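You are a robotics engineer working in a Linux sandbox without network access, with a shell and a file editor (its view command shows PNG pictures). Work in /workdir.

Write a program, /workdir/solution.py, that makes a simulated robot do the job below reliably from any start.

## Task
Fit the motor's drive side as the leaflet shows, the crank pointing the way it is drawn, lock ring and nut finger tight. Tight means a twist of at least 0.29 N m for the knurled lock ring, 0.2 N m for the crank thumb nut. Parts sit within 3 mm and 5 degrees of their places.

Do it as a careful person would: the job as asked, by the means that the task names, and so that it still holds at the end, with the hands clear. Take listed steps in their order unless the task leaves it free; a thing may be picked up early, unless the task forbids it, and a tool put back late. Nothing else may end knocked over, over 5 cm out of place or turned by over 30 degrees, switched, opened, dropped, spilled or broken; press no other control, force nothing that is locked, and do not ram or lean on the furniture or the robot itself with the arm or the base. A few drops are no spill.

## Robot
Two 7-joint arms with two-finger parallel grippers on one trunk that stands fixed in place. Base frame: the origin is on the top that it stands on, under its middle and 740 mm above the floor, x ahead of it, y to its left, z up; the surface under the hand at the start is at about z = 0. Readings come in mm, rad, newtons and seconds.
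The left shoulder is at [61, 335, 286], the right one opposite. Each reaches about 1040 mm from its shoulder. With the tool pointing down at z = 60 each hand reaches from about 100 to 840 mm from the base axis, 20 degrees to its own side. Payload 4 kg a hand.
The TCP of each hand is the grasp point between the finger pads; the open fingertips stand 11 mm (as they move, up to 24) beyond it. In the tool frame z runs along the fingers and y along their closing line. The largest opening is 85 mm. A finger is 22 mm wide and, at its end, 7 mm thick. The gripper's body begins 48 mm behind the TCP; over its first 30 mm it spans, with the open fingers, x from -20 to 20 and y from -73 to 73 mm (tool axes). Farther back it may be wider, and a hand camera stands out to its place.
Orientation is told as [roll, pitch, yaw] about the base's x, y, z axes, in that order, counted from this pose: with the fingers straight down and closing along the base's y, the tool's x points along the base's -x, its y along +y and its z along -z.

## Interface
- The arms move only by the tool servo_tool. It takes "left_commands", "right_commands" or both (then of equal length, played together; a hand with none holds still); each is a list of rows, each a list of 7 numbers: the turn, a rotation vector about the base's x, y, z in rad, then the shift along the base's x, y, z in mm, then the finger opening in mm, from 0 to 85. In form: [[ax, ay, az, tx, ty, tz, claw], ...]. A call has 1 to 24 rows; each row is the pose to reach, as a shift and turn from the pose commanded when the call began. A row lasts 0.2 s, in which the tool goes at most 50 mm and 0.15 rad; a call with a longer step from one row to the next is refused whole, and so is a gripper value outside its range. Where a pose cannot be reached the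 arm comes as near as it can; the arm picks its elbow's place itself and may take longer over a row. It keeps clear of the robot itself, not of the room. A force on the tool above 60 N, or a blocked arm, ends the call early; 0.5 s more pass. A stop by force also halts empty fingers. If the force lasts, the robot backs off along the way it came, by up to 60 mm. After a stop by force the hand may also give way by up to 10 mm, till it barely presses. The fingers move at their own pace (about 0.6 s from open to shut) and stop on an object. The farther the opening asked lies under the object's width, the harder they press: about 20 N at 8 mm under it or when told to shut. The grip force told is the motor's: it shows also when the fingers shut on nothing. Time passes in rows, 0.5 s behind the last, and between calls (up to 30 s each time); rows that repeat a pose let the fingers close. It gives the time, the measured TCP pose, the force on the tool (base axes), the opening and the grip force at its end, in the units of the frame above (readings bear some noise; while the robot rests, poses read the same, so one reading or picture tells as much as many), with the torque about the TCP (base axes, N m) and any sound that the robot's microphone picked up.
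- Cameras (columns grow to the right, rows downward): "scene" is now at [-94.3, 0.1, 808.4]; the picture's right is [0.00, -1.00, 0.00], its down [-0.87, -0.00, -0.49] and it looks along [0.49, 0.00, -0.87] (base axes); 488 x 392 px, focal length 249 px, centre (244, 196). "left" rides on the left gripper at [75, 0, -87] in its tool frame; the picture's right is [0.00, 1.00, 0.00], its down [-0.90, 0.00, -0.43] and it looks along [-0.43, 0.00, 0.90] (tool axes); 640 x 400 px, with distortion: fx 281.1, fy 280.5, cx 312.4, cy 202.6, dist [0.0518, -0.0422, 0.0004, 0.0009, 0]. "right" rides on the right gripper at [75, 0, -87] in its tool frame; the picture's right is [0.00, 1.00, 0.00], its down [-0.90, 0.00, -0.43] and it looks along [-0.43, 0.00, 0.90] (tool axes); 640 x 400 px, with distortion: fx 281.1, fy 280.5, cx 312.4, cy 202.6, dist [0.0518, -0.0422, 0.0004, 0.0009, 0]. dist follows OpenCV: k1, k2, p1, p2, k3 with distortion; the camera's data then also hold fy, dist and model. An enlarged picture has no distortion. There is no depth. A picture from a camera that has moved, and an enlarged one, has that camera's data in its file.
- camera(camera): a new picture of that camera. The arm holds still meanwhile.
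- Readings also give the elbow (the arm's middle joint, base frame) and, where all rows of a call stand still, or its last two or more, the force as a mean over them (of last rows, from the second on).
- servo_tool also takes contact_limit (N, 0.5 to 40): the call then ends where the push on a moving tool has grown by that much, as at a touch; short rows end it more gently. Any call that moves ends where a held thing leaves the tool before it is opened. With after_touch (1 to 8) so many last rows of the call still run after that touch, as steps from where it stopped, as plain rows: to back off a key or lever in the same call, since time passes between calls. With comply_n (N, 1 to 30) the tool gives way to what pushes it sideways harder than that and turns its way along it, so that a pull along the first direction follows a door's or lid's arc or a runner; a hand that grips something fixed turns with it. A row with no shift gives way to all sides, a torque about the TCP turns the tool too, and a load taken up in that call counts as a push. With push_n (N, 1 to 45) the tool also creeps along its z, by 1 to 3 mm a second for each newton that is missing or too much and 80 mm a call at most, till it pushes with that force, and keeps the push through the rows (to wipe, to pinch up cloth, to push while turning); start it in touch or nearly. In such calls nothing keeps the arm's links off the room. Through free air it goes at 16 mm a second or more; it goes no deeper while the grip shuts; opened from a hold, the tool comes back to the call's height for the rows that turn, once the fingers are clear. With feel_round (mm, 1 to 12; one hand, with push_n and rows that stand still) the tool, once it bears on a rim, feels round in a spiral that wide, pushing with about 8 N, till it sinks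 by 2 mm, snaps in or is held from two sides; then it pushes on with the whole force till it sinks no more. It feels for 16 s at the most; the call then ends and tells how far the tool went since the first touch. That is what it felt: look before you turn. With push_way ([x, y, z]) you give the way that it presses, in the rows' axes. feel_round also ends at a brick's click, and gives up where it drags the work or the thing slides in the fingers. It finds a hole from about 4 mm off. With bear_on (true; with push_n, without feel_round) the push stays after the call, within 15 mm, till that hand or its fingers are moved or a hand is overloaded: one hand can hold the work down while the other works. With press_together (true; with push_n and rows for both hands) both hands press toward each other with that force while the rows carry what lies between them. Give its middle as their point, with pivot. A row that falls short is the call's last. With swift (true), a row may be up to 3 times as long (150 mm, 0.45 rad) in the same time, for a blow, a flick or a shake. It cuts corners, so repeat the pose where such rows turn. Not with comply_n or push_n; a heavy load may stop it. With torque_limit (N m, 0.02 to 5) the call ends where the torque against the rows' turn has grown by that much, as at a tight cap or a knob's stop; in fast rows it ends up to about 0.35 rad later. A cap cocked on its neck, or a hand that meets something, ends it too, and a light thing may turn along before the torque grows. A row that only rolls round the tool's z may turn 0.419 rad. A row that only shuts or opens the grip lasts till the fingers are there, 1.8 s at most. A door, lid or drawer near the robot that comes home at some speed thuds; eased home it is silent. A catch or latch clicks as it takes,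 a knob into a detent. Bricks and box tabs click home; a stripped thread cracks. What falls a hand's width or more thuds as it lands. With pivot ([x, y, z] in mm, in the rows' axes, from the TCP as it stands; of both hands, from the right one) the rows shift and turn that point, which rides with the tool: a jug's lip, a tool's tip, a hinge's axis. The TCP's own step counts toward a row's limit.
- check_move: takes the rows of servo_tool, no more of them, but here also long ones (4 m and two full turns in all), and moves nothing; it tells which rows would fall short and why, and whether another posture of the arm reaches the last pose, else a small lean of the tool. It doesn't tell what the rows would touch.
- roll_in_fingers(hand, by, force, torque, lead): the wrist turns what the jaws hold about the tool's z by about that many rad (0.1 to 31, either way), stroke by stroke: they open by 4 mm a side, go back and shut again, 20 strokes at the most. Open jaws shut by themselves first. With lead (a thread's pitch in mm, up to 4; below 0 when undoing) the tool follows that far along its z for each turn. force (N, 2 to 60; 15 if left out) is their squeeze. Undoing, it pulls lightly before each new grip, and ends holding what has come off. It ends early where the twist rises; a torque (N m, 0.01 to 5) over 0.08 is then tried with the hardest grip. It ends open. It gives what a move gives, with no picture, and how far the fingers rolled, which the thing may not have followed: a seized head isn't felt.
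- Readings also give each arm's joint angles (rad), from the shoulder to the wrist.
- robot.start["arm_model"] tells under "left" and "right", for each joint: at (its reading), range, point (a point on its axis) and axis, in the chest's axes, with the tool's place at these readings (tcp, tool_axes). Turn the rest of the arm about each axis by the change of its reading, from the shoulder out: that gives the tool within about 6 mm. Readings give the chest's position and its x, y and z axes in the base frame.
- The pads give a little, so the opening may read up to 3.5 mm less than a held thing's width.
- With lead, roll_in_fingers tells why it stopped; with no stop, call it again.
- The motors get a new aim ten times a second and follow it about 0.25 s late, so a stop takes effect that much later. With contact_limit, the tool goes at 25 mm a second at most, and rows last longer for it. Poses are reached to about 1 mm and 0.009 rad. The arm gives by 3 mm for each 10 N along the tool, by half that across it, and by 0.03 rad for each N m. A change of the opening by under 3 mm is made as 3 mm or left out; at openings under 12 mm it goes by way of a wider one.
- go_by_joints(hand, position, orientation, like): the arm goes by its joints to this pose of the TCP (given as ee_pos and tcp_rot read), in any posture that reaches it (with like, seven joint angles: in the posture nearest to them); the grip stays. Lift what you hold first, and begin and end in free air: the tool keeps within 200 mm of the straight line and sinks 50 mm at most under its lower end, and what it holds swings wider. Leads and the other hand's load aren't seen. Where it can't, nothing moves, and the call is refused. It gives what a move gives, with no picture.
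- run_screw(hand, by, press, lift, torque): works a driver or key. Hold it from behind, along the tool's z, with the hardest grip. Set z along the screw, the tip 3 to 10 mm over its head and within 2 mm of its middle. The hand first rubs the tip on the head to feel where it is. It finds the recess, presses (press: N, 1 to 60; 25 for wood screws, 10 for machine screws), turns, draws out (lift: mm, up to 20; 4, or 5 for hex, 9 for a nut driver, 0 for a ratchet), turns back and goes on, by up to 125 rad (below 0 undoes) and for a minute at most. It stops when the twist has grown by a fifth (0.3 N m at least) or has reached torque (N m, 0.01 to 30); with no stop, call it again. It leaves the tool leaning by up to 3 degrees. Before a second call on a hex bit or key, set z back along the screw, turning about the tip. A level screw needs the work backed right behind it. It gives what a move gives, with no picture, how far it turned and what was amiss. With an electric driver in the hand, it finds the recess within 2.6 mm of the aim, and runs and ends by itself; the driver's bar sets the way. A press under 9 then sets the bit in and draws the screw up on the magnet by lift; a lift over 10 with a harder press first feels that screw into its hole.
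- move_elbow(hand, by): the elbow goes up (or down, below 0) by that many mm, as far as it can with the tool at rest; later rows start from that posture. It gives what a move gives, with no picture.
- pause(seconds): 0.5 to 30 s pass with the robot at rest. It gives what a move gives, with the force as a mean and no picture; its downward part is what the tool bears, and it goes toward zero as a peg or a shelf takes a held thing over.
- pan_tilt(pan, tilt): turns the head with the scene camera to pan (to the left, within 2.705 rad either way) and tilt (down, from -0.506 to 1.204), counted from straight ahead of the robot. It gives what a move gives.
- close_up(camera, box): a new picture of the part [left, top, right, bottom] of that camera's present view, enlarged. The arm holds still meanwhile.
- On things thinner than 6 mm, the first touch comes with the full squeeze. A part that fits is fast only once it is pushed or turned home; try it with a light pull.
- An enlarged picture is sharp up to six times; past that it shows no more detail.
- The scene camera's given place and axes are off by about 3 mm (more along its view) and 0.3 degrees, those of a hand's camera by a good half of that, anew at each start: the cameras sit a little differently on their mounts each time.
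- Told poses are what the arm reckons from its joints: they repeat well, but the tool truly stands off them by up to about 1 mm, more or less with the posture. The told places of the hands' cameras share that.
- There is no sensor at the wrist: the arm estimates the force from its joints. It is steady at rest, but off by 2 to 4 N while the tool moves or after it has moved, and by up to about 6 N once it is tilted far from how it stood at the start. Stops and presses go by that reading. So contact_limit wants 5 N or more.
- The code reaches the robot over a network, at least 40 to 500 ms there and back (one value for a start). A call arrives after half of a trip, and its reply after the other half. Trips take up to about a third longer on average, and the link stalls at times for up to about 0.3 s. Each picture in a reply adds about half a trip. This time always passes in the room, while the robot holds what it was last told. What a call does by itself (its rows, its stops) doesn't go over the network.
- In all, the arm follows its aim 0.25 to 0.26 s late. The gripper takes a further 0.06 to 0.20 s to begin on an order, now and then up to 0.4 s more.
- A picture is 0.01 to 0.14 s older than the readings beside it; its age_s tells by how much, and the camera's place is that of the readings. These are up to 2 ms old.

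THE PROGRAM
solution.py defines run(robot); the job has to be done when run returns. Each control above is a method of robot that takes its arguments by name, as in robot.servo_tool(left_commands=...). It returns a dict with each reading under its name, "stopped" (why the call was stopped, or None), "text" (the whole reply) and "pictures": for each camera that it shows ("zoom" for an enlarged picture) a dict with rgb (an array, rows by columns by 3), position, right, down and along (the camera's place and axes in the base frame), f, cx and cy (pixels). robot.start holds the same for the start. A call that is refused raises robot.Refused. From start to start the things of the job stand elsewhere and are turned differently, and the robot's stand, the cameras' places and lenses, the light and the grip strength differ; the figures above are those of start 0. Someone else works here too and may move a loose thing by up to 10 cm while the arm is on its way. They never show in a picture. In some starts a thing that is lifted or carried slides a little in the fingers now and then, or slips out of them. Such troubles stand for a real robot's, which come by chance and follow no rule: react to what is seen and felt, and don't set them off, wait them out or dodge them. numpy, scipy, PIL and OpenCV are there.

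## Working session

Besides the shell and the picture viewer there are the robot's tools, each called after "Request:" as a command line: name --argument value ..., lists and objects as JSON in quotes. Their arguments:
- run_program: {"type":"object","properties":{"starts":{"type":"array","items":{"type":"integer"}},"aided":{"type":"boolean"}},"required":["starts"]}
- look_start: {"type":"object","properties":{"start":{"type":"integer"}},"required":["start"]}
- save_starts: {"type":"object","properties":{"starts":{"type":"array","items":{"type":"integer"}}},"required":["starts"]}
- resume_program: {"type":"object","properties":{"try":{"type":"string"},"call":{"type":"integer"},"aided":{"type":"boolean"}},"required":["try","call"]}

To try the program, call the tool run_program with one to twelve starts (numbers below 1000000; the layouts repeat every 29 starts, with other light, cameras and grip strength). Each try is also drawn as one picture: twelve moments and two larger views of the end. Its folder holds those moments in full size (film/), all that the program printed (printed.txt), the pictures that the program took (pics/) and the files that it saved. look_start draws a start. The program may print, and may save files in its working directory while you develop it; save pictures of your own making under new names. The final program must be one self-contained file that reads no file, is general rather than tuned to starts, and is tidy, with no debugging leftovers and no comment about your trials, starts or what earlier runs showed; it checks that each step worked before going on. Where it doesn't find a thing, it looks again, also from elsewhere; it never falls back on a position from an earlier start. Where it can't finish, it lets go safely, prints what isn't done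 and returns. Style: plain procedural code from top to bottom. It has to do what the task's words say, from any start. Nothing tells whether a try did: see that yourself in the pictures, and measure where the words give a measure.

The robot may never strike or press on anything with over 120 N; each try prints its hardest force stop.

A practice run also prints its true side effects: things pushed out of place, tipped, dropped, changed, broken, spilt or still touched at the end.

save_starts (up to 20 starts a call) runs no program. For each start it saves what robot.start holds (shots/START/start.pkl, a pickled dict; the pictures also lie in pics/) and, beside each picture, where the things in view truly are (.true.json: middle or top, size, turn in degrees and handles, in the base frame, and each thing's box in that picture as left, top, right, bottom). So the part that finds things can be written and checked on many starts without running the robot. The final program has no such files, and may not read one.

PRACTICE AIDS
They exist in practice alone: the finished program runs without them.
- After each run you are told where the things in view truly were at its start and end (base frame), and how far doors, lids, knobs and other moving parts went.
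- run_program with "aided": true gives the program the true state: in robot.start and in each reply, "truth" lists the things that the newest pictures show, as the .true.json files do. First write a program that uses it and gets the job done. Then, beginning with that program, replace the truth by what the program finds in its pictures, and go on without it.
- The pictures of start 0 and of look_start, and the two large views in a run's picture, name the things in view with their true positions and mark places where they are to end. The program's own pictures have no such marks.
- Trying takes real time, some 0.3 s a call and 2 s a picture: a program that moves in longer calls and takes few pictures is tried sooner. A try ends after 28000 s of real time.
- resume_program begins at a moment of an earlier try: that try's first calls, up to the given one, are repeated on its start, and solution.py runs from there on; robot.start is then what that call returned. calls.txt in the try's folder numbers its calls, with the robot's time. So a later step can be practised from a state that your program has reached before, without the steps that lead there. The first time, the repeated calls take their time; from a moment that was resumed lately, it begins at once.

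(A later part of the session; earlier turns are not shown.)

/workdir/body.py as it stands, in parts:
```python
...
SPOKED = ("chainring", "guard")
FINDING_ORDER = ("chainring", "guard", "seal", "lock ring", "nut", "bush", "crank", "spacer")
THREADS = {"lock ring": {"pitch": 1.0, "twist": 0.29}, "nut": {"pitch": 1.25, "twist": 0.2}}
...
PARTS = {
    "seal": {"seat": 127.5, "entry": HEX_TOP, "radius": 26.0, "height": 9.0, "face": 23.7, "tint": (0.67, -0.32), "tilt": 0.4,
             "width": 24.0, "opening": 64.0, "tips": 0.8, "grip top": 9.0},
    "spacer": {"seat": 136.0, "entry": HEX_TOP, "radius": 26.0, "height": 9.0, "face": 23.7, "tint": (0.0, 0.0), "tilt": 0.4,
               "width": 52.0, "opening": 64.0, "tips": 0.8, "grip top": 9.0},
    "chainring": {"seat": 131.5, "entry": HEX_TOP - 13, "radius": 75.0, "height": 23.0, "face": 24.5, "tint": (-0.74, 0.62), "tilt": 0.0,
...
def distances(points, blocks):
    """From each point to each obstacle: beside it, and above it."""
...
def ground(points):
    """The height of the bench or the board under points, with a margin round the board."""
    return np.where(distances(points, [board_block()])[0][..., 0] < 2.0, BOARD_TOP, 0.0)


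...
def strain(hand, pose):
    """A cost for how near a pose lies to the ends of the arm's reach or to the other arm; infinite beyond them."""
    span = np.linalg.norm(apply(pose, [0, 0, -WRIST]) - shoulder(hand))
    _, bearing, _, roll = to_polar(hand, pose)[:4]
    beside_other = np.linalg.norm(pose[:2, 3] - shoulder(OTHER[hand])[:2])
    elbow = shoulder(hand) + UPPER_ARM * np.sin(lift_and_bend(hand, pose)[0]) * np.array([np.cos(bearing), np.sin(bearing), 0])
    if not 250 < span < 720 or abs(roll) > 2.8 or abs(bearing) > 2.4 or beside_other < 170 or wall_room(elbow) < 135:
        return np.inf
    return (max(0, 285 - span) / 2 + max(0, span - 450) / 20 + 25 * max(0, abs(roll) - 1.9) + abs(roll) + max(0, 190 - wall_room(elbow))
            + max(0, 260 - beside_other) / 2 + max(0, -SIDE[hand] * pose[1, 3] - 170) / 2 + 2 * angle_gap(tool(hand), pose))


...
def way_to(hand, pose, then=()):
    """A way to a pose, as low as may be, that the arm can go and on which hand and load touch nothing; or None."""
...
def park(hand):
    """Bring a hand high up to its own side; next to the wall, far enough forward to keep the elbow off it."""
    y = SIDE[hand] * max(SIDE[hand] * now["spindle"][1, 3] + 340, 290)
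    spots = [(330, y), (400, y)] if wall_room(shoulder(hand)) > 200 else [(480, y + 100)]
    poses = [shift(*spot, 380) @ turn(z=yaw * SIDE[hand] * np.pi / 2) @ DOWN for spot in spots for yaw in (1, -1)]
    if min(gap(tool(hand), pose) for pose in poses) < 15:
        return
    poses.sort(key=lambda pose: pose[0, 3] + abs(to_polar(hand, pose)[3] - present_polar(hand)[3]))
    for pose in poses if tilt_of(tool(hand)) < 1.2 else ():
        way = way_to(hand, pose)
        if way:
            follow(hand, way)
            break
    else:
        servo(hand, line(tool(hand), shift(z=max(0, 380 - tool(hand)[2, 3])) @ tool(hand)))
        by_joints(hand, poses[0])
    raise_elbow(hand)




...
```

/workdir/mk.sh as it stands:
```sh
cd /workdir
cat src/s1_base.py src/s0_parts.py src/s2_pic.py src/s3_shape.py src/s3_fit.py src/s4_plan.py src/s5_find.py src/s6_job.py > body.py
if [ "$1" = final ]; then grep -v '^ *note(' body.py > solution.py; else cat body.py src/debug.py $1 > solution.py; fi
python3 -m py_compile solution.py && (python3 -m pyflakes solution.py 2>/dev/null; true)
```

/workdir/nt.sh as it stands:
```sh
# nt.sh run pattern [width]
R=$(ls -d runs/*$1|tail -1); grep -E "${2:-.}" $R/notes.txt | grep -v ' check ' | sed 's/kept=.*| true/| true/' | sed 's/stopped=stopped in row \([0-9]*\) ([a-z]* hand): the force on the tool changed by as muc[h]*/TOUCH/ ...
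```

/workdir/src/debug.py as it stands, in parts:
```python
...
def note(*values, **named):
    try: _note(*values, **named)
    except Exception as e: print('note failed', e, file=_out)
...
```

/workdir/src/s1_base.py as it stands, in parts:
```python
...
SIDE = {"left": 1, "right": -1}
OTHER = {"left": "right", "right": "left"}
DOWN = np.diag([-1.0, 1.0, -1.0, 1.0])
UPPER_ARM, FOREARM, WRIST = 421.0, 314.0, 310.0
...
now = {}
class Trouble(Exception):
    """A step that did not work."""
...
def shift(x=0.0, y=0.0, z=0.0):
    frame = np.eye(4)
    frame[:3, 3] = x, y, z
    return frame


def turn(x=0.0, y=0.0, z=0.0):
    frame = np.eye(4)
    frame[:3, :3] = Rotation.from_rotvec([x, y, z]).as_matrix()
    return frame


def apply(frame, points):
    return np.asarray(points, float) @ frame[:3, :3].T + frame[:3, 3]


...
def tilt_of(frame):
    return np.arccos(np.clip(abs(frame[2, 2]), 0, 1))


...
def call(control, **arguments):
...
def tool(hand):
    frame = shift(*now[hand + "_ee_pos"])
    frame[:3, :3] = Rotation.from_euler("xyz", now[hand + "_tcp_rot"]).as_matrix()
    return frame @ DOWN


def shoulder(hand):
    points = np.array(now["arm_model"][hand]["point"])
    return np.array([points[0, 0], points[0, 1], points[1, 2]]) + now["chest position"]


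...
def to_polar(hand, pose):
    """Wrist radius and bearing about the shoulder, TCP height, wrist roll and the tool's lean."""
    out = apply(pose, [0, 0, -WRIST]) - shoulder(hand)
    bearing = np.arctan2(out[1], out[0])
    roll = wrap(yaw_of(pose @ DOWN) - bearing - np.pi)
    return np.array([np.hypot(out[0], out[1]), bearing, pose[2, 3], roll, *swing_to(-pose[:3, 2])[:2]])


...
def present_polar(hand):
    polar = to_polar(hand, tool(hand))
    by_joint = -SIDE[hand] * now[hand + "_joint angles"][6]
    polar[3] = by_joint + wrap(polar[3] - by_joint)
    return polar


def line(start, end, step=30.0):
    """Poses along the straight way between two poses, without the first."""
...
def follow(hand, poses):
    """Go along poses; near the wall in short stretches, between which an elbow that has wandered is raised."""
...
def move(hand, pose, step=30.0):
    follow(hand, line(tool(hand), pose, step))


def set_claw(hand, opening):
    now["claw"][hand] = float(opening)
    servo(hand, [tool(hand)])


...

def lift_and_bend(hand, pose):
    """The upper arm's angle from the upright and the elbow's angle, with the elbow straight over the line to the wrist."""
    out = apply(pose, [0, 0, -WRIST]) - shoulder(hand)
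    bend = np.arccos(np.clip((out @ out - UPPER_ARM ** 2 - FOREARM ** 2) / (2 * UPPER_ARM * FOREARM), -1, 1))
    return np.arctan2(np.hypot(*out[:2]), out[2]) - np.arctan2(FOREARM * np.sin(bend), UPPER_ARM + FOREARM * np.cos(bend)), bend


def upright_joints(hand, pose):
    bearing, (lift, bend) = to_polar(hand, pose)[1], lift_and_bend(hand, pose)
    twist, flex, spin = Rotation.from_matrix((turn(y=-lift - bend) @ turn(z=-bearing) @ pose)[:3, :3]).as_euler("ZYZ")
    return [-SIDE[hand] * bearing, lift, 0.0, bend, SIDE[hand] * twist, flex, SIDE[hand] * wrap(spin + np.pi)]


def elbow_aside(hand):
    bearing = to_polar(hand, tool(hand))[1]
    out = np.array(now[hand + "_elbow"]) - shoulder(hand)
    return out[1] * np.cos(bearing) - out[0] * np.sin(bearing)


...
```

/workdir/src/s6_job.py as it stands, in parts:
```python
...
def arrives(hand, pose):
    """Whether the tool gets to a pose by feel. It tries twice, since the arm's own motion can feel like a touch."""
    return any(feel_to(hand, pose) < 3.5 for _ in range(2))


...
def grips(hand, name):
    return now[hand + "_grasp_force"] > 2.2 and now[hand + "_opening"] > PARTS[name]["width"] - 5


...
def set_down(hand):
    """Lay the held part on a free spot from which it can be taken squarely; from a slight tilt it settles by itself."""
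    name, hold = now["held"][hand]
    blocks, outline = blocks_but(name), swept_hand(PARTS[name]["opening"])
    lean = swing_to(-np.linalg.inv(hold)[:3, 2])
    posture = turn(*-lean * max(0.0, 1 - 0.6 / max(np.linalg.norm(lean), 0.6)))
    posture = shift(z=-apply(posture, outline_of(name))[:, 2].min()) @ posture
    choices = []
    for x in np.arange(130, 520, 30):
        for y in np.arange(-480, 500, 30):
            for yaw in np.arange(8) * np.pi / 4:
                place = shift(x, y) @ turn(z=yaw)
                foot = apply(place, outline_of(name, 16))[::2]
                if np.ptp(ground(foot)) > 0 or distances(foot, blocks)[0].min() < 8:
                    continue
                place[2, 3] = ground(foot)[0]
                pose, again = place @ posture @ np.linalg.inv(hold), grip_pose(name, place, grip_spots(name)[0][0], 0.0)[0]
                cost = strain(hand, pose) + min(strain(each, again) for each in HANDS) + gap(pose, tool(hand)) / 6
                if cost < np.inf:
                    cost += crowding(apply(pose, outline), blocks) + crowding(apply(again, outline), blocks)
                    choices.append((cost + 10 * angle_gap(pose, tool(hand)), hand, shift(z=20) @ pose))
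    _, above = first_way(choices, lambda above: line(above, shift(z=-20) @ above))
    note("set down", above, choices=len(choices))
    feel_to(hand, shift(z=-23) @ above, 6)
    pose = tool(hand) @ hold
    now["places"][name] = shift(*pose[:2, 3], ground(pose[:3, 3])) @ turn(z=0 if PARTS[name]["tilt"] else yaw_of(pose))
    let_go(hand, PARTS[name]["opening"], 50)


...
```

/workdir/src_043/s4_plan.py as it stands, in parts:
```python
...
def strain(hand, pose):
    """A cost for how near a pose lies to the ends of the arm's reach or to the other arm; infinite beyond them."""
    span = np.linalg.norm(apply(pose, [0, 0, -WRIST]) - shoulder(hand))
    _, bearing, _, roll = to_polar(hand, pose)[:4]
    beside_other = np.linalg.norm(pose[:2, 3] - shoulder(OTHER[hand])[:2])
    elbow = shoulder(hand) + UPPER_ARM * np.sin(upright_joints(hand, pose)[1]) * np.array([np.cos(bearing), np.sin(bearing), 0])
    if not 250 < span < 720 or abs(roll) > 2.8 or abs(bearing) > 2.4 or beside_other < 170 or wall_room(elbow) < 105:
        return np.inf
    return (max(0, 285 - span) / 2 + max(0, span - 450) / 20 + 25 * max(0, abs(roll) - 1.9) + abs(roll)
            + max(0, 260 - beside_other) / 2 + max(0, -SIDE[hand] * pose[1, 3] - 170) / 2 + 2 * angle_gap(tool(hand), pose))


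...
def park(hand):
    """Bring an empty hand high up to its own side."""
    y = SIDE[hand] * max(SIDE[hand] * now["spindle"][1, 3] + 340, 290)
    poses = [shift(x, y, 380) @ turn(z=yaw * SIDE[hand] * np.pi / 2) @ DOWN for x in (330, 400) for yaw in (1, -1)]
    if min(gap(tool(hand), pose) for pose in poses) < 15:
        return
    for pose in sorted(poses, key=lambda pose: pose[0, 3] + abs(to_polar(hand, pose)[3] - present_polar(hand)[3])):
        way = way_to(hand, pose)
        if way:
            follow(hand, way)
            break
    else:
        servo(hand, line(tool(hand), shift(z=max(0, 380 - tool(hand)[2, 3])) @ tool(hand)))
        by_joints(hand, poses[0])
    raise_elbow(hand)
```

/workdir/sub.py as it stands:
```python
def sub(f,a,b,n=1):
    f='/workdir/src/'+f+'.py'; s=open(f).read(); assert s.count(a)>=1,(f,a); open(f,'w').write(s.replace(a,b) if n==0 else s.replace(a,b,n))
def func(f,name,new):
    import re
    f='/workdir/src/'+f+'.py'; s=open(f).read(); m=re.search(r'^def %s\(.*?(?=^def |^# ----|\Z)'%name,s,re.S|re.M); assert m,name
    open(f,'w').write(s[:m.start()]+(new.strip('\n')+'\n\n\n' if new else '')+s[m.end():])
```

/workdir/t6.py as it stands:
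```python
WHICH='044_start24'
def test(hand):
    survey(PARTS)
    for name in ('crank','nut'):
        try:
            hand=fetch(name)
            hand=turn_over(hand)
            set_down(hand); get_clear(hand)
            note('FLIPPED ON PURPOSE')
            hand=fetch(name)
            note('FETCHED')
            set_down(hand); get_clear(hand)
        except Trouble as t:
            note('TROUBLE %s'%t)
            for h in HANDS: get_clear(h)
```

```bash
cd /workdir && sh nt.sh 049_start24 "." 200 | tail -n +9 | grep -v hover
```

```text
55 #2 sight crank [172.0 118.3 -2.3] tilt(0.9 -0.1) yaw 108.0 0.68  | true [149.0, 188.0, 9.0] t0 y108.0 err [ 0.2  0.5 -1.3]
58 #3 sight crank [172.5 118.5 -2.5] tilt(0.9 0.1) yaw 108.0 0.69  | true [149.0, 188.0, 9.0] t0 y108.0 err [ 0.6  0.7 -1.4]
61 #3 feel_to short=0.37 stopped= force=[-0.2, 1.7, 0.4] 
62 #3 shut opening=26.80 force=28.60 
63 #4 hold crank [172.9 119.0 47.3] tilt(0.6 0.3) yaw 108.1 0.46 | true [150.0, 189.0, 59.0] t0 y108.0 err [-0.   0.2 -1.8]
82 #4 offer [380.1 -5.4 500.0] tilt(89.8 0.0) yaw 83.0 [383.7 141.1 528.4] tilt(89.8 0.0) yaw -96.8 [383.6 31.0 528.7] tilt(89.8 -0.1) yaw -97.1 elbows=[-4.3, 4.6] q=[0.06, 0.18, 0.02, 2.07, -1.6, 1.5
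88 #4 feel_to short=0.29 stopped= force=[-0.1, 3.1, -0.7] 
89 #4 taken opening=24.90 force=27.50 
109 #4 set down [335.5 390.4 48.3] tilt(0.3 0.6) yaw -179.6 choices=144 
111 #4 feel_to short=4.23 TOUCH force=[-2.8, 1.1, 0.9] 
115 #4 feel_to short=0.73 stopped= force=[-1.0, 1.4, -1.1] 
115 #4 FLIPPED ON PURPOSE 
116 #5 sight crank [430.9 391.4 -2.2] tilt(-0.3 0.5) yaw -179.8 0.60  | true [356.0, 391.0, 8.0] t179 y-180.0 err [ 1.   0.2 -0.5]
120 #6 sight crank [430.8 390.8 -2.2] tilt(-3.2 0.6) yaw -179.8 0.55  | true [356.0, 391.0, 8.0] t179 y-180.0 err [ 0.9  0.  -0.5]
122 #6 feel_to short=0.96 stopped= force=[-0.2, 2.3, 1.8] 
124 #6 shut opening=26.80 force=28.80 
125 #7 hold crank [430.2 392.0 46.2] tilt(-2.6 0.9) yaw -179.8 0.33 | true [356.0, 392.0, 57.0] t178 y-179.0 err [ 0.3  0.2 -0.6]
129 #7 joints refused [330.3 305.1 379.8] tilt(0.1 0.1) yaw 89.8 [380.0 -5.3 500.0] tilt(-90.0 -0.0) yaw -83.1 
130 #7 offer [330.2 305.1 379.8] tilt(0.2 -0.0) yaw 89.9 [329.9 -375.1 379.8] tilt(0.0 -0.0) yaw 90.1 [330.1 276.2 345.1] tilt(0.2 -0.0) yaw -90.1 elbows=[-9.13, -5.79] q=[-0.24, -0.1, -0.29, 1.71, -0
130 #7 taken opening=46.00 force=0.10 
131 #7 TROUBLE the right hand did not get the crank 
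136 #7 set down [279.3 156.3 54.9] tilt(-0.3 0.5) yaw 90.1 choices=151 
137 #7 feel_to short=1.76 TOUCH force=[-0.4, 0.7, -2.8] 
143 #8 sight nut [153.1 -140.4 5.0] tilt(-0.4 -0.2) yaw 0.0 0.62  | true [153.0, -138.0, 7.0] t0 y-98.0 err [ 0.1 -2.4  5. ]
146 #9 sight nut [153.0 -139.7 2.7] tilt(-0.1 0.1) yaw 0.0 0.63  | true [153.0, -138.0, 7.0] t0 y-98.0 err [-0.  -1.7  2.7]
149 #9 feel_to short=0.57 stopped= force=[0.1, 1.8, -0.2] 
150 #9 shut opening=27.60 force=27.10 
151 #10 hold nut [153.9 -139.1 51.1] tilt(-0.2 -0.7) yaw -0.1 0.57 | true [154.0, -138.0, 58.0] t2 y-98.0 err [-0.2 -1.1  0.1]
158 #10 joints refused [330.0 304.0 379.2] tilt(-0.1 0.0) yaw 89.9 [380.0 -5.3 500.0] tilt(-90.0 -0.0) yaw -83.1 
159 #10 offer [330.2 303.9 379.1] tilt(-0.1 0.0) yaw 89.9 [329.9 -375.2 379.8] tilt(0.0 -0.0) yaw 90.1 [330.2 303.8 345.3] tilt(-0.1 0.0) yaw 179.9 elbows=[-3.93, -5.79] q=[-0.13, -0.1, -0.19, 1.72, -
159 #10 taken opening=46.00 force=0.20 
159 #10 TROUBLE the right hand did not get the nut 
164 #10 set down [339.1 389.9 45.9] tilt(-1.0 0.1) yaw -180.0 choices=520 
166 #10 feel_to short=2.76 TOUCH force=[-0.8, 1.2, -0.3] 
```

```bash
cd /workdir && cat > t7.py <<'E'
WHICH='044_start24'
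def test(hand):
    g='left'
    home=tool(g); q0=list(now['left_joint angles'])
    def go(pose,like,label):
        try:
            a=dict(like=[float(x) for x in like]) if like is not None else {}
            r=call("go_by_joints", hand=g, position=pose[:3, 3].tolist(), orientation=Rotation.from_matrix((pose @ DOWN)[:3, :3]).as_euler("xyz").tolist(),**a)
            note('ok '+label,tool(g),q=now['left_joint angles'],text=r['text'][:200].replace('\n',' ')); return True
        except Trouble as t: note('refused '+label+' %s'%str(t)[25:])
    for y,roll,tl in ((-5,-1.45,90),(60,-1.45,90),(140,-1.45,90),(-5,0,90),(-5,1.45,90),(60,0,45),(60,-1.45,45)):
        pose=shift(380,y,500) @ turn(x=-np.radians(tl)) @ turn(z=roll) @ DOWN
        for like in (upright_joints(g,pose),None):
            if go(pose,like,'%s %s %s %s'%(y,roll,tl,like is not None)):
                go(home,q0,'home'); break
E
python3 rs.py t7.py 044_start24
```

```text
(no output)
```

Request:
resume_program --try "runs/047_start24" --call 76

```text
start 24: the program ran to its end; ended at 193 s after 17 calls; force stops 0; side effects: drive crank is still touched; picture: runs/050_start24/film.png
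truly, at the start (base frame, mm): dust seal middle [226.0, 346.0, 10.0], turned -39.0 degrees; chainring spacer middle [267.0, -100.0, 14.0], turned 12.0 degrees; dished chainring middle [415.0, 225.0, 21.0], turned -78.0 degrees; chain guard middle [449.0, -271.0, 20.0], turned -30.0 degrees; spindle bush middle [226.0, -357.0, 5.0], turned 86.0 degrees; short crank middle [149.0, 188.0, 9.0], turned 108.0 degrees; knurled lock ring middle [284.0, -202.0, 15.0], turned -97.0 degrees; crank thumb nut middle [153.0, -138.0, 7.0], turned -98.0 degrees; motor leaflet middle [625.0, 260.0, 133.0], turned -90.0 degrees; cradled motor middle [405.0, -5.0, 113.0], turned -90.0 degrees; drive kit board middle [375.0, -10.0, 5.0], turned -90.0 degrees
truly, at the end (base frame, mm): dust seal middle [226.0, 346.0, 10.0], turned -39.0 degrees; chainring spacer middle [267.0, -100.0, 14.0], turned 12.0 degrees; dished chainring middle [415.0, 225.0, 21.0], turned -78.0 degrees; chain guard middle [449.0, -271.0, 20.0], turned -30.0 degrees; spindle bush middle [226.0, -357.0, 5.0], turned 86.0 degrees; short crank middle [330.0, 313.0, 363.0], turned 90.0 degrees; knurled lock ring middle [284.0, -202.0, 15.0], turned -97.0 degrees; crank thumb nut middle [153.0, -138.0, 7.0], turned -98.0 degrees; motor leaflet middle [625.0, 260.0, 133.0], turned -90.0 degrees; cradled motor middle [405.0, -5.0, 113.0], turned -90.0 degrees
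END fitted 0 t 192 real 110 cpu 0
```

```bash
cd /workdir && cut -c1-260 runs/050_start24/notes.txt
```

```text
129 #-1 refused -5 -1.45 90 True  it found no way there; nothing moved 
129 #-1 refused -5 -1.45 90 False  it found no way there; nothing moved 
140 #-1 ok 60 -1.45 90 True [379.7 60.1 500.0] tilt(90.0 -0.0) yaw -97.0 q=[-0.14, 0.19, -0.02, 2.07, -1.49, 1.66, -1.0] text=t: 140.3 left_ee_pos: [379.7, 60.1, 500.0] left_tcp_rot: [-1.576, -1.448, 0.005] left_ft_force: [-1.0, 2.9, -2.2] left_wrist_torque: [
151 #-1 ok home [330.0 305.3 379.7] tilt(0.2 0.3) yaw 90.1 q=[-0.14, -0.09, -0.2, 1.71, -0.02, 1.53, 1.51] text=t: 151.1 left_ee_pos: [330.0, 305.3, 379.7] left_tcp_rot: [0.005, -0.003, 1.573] left_ft_force: [-0.1, 0.9, -1.5] left_wrist_torque: [-0.16, 0.02, 0
161 #-1 ok 140 -1.45 90 True [379.9 140.1 499.6] tilt(-89.8 -0.1) yaw -82.9 q=[-0.38, 0.23, -0.02, 2.01, -1.34, 1.84, -0.99] text=t: 161.3 left_ee_pos: [379.9, 140.1, 499.6] left_tcp_rot: [-1.545, -1.447, -0.025] left_ft_force: [-0.2, 2.2, -2.1] left_wrist_tor
172 #-1 ok home [329.9 305.2 380.2] tilt(0.1 0.3) yaw 90.3 q=[-0.14, -0.1, -0.2, 1.71, -0.02, 1.53, 1.51] text=t: 171.5 left_ee_pos: [329.9, 305.2, 380.2] left_tcp_rot: [0.005, -0.001, 1.576] left_ft_force: [-0.2, 0.3, -2.5] left_wrist_torque: [-0.11, -0.03, 0
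172 #-1 refused -5 0 90 True  it found no way there; nothing moved 
172 #-1 refused -5 0 90 False  it found no way there; nothing moved 
177 #-1 ok -5 1.45 90 True [379.8 -5.1 499.5] tilt(-89.9 0.1) yaw 82.9 q=[0.03, 0.19, -0.06, 2.07, -1.61, 1.5, 2.38] text=t: 177.0 left_ee_pos: [379.8, -5.1, 499.5] left_tcp_rot: [-1.558, 1.447, 0.012] left_ft_force: [-1.4, 2.0, -2.2] left_wrist_torque: [-0.04
182 #-1 ok home [330.0 306.0 380.5] tilt(0.2 0.2) yaw 90.0 q=[-0.12, -0.1, -0.18, 1.71, -0.01, 1.53, 1.51] text=t: 182.3 left_ee_pos: [330.0, 306.0, 380.5] left_tcp_rot: [0.004, -0.004, 1.571] left_ft_force: [-0.5, 1.2, -1.8] left_wrist_torque: [-0.24, -0.18, 
187 #-1 ok 60 0 45 True [380.5 59.9 499.8] tilt(-45.3 -0.1) yaw 0.1 q=[0.14, 0.02, -0.01, 1.51, -0.78, 1.49, 3.01] text=t: 187.4 left_ee_pos: [380.5, 59.9, 499.8] left_tcp_rot: [-0.791, 0.0, 0.002] left_ft_force: [-0.4, 0.8, -1.6] left_wrist_torque: [-0.09, 0.
192 #-1 ok home [330.2 305.6 380.2] tilt(0.1 0.2) yaw 90.1 q=[-0.18, -0.1, -0.23, 1.71, -0.02, 1.53, 1.52] text=t: 192.4 left_ee_pos: [330.2, 305.6, 380.2] left_tcp_rot: [0.003, -0.001, 1.572] left_ft_force: [0.2, 1.3, -1.4] left_wrist_torque: [-0.19, -0.11, 0
192 #-1 refused 60 -1.45 45 True  it found no way there; nothing moved 
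192 #-1 refused 60 -1.45 45 False  it found no way there; nothing moved 
```

```bash
cd /workdir && cat > e1.py <<'E'
from sub import *
import re
s=open('src/s1_base.py').read()
a=s.index('def lift_and_bend'); b=s.index('def elbow_aside')
s=s[:a]+'''def upright_joints(hand, pose):
    """Joint angles near which the elbow stands straight over the line from shoulder to wrist."""
    radius, bearing, _, roll = to_polar(hand, pose)[:4]
    rise = apply(pose, [0, 0, -WRIST])[2] - shoulder(hand)[2]
    span = np.hypot(radius, rise)
    bend = np.arccos(np.clip((span ** 2 - UPPER_ARM ** 2 - FOREARM ** 2) / (2 * UPPER_ARM * FOREARM), -1, 1))
    lift = np.arctan2(radius, rise) - np.arctan2(FOREARM * np.sin(bend), UPPER_ARM + FOREARM * np.cos(bend))
    return [-SIDE[hand] * bearing, lift, 0.0, bend, 0.0, np.pi - lift - bend, -SIDE[hand] * roll]


'''+s[b:]
s=s.rstrip('\n')+'''


def tip_to(hand, pose):
    """Tilt the tool far over, in short stretches between which the elbow is raised again."""
    for step in line(tool(hand), pose)[1:-1:2] + [pose]:
        move(hand, step)
        if abs(elbow_aside(hand)) > 40:
            call("move_elbow", hand=hand, by=100)


'''
open('src/s1_base.py','w').write(s)
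sub('s4_plan','lift_and_bend(hand, pose)[0]','upright_joints(hand, pose)[1]')
sub('s4_plan','''    poses.sort(key=lambda pose: pose[0, 3] + abs(to_polar(hand, pose)[3] - present_polar(hand)[3]))
    for pose in poses if tilt_of(tool(hand)) < 1.2 else ():
''','''    for pose in sorted(poses, key=lambda pose: pose[0, 3] + abs(to_polar(hand, pose)[3] - present_polar(hand)[3])):
''')
func('s6_job','turn_over','''def reach_across_to(hand, pose):
    """Bring a hand to a level pose that points at the other side; gives the upright pose from which it tilted."""
    upright = shift(*apply(pose, [0, 0, -140]) - [0, 0, 80]) @ turn(x=SIDE[hand] * np.pi / 2) @ shift(*-pose[:3, 3]) @ pose
    way = way_to(hand, upright)
    if not way:
        raise Trouble("the %s hand cannot reach across" % hand)
    follow(hand, way)
    tip_to(hand, pose)
    return upright


def turn_over(giver):
    """Pass the held part to the other hand, which takes it from the opposite side; tells which hand that is."""
    name, hold = now["held"][giver]
    taker, part = OTHER[giver], PARTS[name]
    offer = shift(400, now["spindle"][1, 3] + 30, 440) @ turn(x=-SIDE[giver] * np.pi / 2) @ turn(z=-SIDE[giver] * 1.45) @ DOWN
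    beside = shift(np.sign(hold[0, 3] - 66) * 29) if name == "crank" else turn(z=SIDE[taker] * np.pi / 2)
    through = part["height"] + 4 * (name == "nut")
    grip = offer @ shift(z=2 * hold[2, 3] - through) @ turn(x=np.pi) @ beside
    now["claw"][taker] = part["opening"] + 4
    park(taker)
    uprights = {giver: reach_across_to(giver, offer), taker: reach_across_to(taker, grip @ shift(z=-90))}
    note("offer", tool(giver), tool(taker), grip, elbows=[elbow_aside(giver), elbow_aside(taker)], q=now[giver + "_joint angles"], r=now[taker + "_joint angles"])
    if grips(giver, name) and arrives(taker, grip):
        set_claw(taker, part["width"] - 11)
    note("taken", opening=now[taker + "_opening"], force=now[taker + "_grasp_force"])
    leaver = giver if grips(taker, name) else taker
    if leaver == giver:
        now["held"][taker] = name, np.linalg.inv(tool(taker)) @ tool(giver) @ hold @ shift(z=through) @ turn(x=np.pi)
    set_claw(leaver, part["opening"] + 4)
    now["held"][leaver] = None
    move(leaver, tool(leaver) @ shift(z=-90), 15)
    for hand in (leaver, OTHER[leaver]):
        tip_to(hand, uprights[hand])
    if leaver == taker:
        raise Trouble("the %s hand did not get the %s" % (taker, name))
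    return taker
''')
E
python3 e1.py; python3 rs.py t6.py 044_start24
```

```text
(no output)
```

Request:
resume_program --try "runs/044_start24" --call 23 --aided true

```text
start 24: the program ran to its end; ended at 369 s after 278 calls; force stops 0; side effects: none; picture: runs/051_start24/film.png
truly, at the start (base frame, mm): dust seal middle [226.0, 346.0, 10.0], turned -39.0 degrees; chainring spacer middle [267.0, -100.0, 14.0], turned 12.0 degrees; dished chainring middle [415.0, 225.0, 21.0], turned -78.0 degrees; chain guard middle [449.0, -271.0, 20.0], turned -30.0 degrees; spindle bush middle [226.0, -357.0, 5.0], turned 86.0 degrees; short crank middle [149.0, 188.0, 9.0], turned 108.0 degrees; knurled lock ring middle [284.0, -202.0, 15.0], turned -97.0 degrees; crank thumb nut middle [153.0, -138.0, 7.0], turned -98.0 degrees; motor leaflet middle [625.0, 260.0, 133.0], turned -90.0 degrees; cradled motor middle [405.0, -5.0, 113.0], turned -90.0 degrees; drive kit board middle [375.0, -10.0, 5.0], turned -90.0 degrees
truly, at the end (base frame, mm): dust seal middle [226.0, 346.0, 10.0], turned -39.0 degrees; chainring spacer middle [267.0, -100.0, 14.0], turned 12.0 degrees; dished chainring middle [415.0, 225.0, 21.0], turned -78.0 degrees; chain guard middle [449.0, -271.0, 20.0], turned -30.0 degrees; spindle bush middle [226.0, -357.0, 5.0], turned 86.0 degrees; short crank middle [327.0, -420.0, 9.0], turned 180.0 degrees; knurled lock ring middle [284.0, -202.0, 15.0], turned -97.0 degrees; crank thumb nut middle [369.0, 421.0, 7.0], turned 36.0 degrees; motor leaflet middle [625.0, 260.0, 133.0], turned -90.0 degrees; orange shop t-shirt middle [563.0, 751.0, 46.0], its own corners (two of the hem, then the upper outer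 ends) [[677.0, 745.0, 7.0], [545.0, 727.0, 6.0], [662.0, 852.0, 11.0], [633.0, 682.0, 6.0]], the middle of its top edge [430.0, 778.0, 8.0], 13% lying open; shirt crate middle [550.0, 760.0, 55.0], turned -90.0 degrees; folded orange t-shirt middle [183.0, 786.0, 29.0], turned -89.0 degrees; cradled motor middle [405.0, -5.0, 113.0], turned -90.0 degrees; folded orange t-shirt middle [200.0, 791.0, 9.0], turned -91.0 degrees; drive kit board middle [375.0, -10.0, 5.0], turned -90.0 degrees
END fitted 0 t 369 real 645 cpu 30
```

```bash
cd /workdir && sh nt.sh 051_start24 "." 330 | tail -n +9 | grep -v "hover\|feel_to\|shut" | sed 's/tilt([^)]*) yaw [-0-9.]*//g' | cut -c1-250
```

```text
55 #2 sight crank [172.0 118.4 -2.4]  0.67  | true [149.0, 188.0, 9.0] t0 y108.0 err [ 0.2  0.6 -1.3]
58 #3 sight crank [172.4 118.5 -2.5]  0.68  | true [149.0, 188.0, 9.0] t0 y108.0 err [ 0.6  0.7 -1.4]
64 #4 hold crank [172.3 118.2 47.3]  0.43 | true [150.0, 188.0, 59.0] t0 y108.0 err [-0.4  0.5 -1.8]
88 #4 offer [399.5 -5.4 440.6]  [396.3 122.4 411.3]  [396.5 32.1 411.2]  elbows=[33.78, -49.74] q=[0.32, 0.35, 0.35, 2.12, -1.63, 1.67, -0.82] r=[0.01, 0.44, 0.41, 2.13, -1.36, 1.91, -0.67] 
94 #4 taken opening=28.30 force=29.00 
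119 #4 set down [393.7 390.6 48.2]  choices=148 
124 #4 FLIPPED ON PURPOSE 
126 #5 sight crank [430.8 391.0 -2.4]  0.63  | true [356.0, 391.0, 8.0] t179 y-180.0 err [ 0.9 -0.2 -0.4]
129 #6 sight crank [430.8 390.3 -2.1]  0.54  | true [356.0, 391.0, 8.0] t179 y-180.0 err [ 0.8 -0.5 -0.4]
134 #7 hold crank [430.3 390.3 46.7]  0.35 | true [356.0, 391.0, 57.0] t179 y180.0 err [ 0.4 -0.4 -0.5]
156 #7 offer [399.4 -5.2 440.0]  [397.4 -129.7 411.4]  [396.5 -40.4 411.2]  elbows=[-13.94, 47.09] q=[0.21, 0.34, 0.17, 2.12, -1.65, 1.58, -0.81] r=[-0.02, 0.44, 0.39, 2.12, -1.34, 1.91, -0.66] 
161 #7 taken opening=28.90 force=28.80 
186 #7 set down [363.6 -419.4 48.1]  choices=138 
191 #8 sight crank [400.2 -418.8 -1.5]  0.70  | true [327.0, -419.0, 9.0] t0 y180.0 err [-0.7  0.  -0.8]
194 #9 sight crank [400.2 -419.1 -1.7]  0.67  | true [327.0, -419.0, 9.0] t0 y180.0 err [-0.7 -0.2 -1. ]
200 #10 hold crank [400.5 -418.8 50.4]  0.34 | true [327.0, -419.0, 60.0] t0 y180.0 err [-0.5 -0.  -0.5]
200 #10 FETCHED 
203 #10 set down [333.5 -419.9 45.2]  choices=141 
218 #11 sight nut [154.8 -137.3 6.9]  0.59  | true [153.0, -138.0, 7.0] t0 y-98.0 err [1.8 0.7 6.9]
221 #12 sight nut [153.6 -137.8 2.9]  0.59  | true [153.0, -138.0, 7.0] t0 y-98.0 err [0.7 0.2 2.9]
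226 #13 hold nut [153.1 -137.7 50.8]  0.54 | true [153.0, -138.0, 57.0] t0 y-98.0 err [0.1 0.3 0.8]
248 #13 offer [400.1 -5.6 439.9]  [399.4 -128.2 439.7]  [400.0 -38.4 440.0]  elbows=[-10.37, -18.73] q=[0.19, 0.34, 0.15, 2.12, -1.64, 1.58, -0.81] r=[-0.4, 0.38, -0.11, 2.06, -1.32, 1.73, 0.76] 
253 #13 taken opening=27.60 force=26.20 
276 #13 set down [490.3 -419.9 45.2]  choices=475 
283 #13 FLIPPED ON PURPOSE 
284 #14 sight nut [492.5 -420.6 1.7]  0.40  | true [492.0, -420.0, 7.0] t180 y8.0 err [ 0.7 -0.7  1.7]
287 #15 sight nut [493.3 -420.6 -0.7]  0.46  | true [492.0, -420.0, 7.0] t180 y8.0 err [ 1.3 -0.6 -0.7]
292 #16 hold nut [493.0 -420.3 47.7]  0.41 | true [493.0, -420.0, 58.0] t179 y8.0 err [ 0.  -0.4 -3.3]
313 #16 offer [400.1 -4.2 440.4]  [399.9 123.3 440.1]  [400.0 33.1 440.0]  elbows=[11.53, -31.28] q=[0.17, 0.34, 0.16, 2.11, -1.61, 1.6, -0.82] r=[-0.05, 0.37, 0.32, 2.07, -1.37, 1.88, 0.78] 
318 #16 taken opening=27.60 force=29.10 
342 #16 set down [369.3 389.3 47.2]  choices=590 
347 #17 sight nut [371.8 391.4 7.3]  0.61  | true [369.0, 390.0, 7.0] t0 y82.0 err [2.8 1.4 7.3]
350 #18 sight nut [370.9 391.1 3.1]  0.60  | true [369.0, 390.0, 7.0] t0 y82.0 err [1.9 1.1 3.1]
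353 #19 sight nut [371.0 391.0 3.3]  0.60  | true [369.0, 390.0, 7.0] t0 y82.0 err [2.  1.  3.3]
358 #20 hold nut [369.6 389.9 50.9]  0.60 | true [369.0, 390.0, 57.0] t0 y82.0 err [ 0.6 -0.   0.9]
358 #20 FETCHED 
363 #20 set down [369.7 419.7 46.5]  choices=586 
```

```bash
cd /workdir && cat > e1.py <<'E'
from sub import *
sub('s6_job','''        for y in np.arange(-480, 500, 30):
''','''        for y in now["spindle"][1, 3] + np.arange(-450, 451, 30):
''')
sub('s6_job','''                if np.ptp(ground(foot)) > 0 or distances(foot, blocks)[0].min() < 8:
''','''                outlying = (np.abs(foot[:, :2] - [330, now["spindle"][1, 3]]) > [270, 490]).any()
                if outlying or np.ptp(ground(foot)) > 0 or distances(foot, blocks)[0].min() < 8:
''')
sub('s0_parts','("chainring", "guard", "seal", "lock ring",','("chainring", "guard", "lock ring", "seal",')
E
python3 e1.py; sh mk.sh; rm -rf src_051; cp -r src src_051; cat nt.sh
```

```text
# nt.sh run pattern [width]
R=$(ls -d runs/*$1|tail -1); grep -E "${2:-.}" $R/notes.txt | grep -v ' check ' | sed 's/kept=.*| true/| true/' | sed 's/stopped=stopped in row \([0-9]*\) ([a-z]* hand): the force on the tool changed by as muc[h]*/TOUCH/; s/ colour=True//' | cut -c1-${3:-200}
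```

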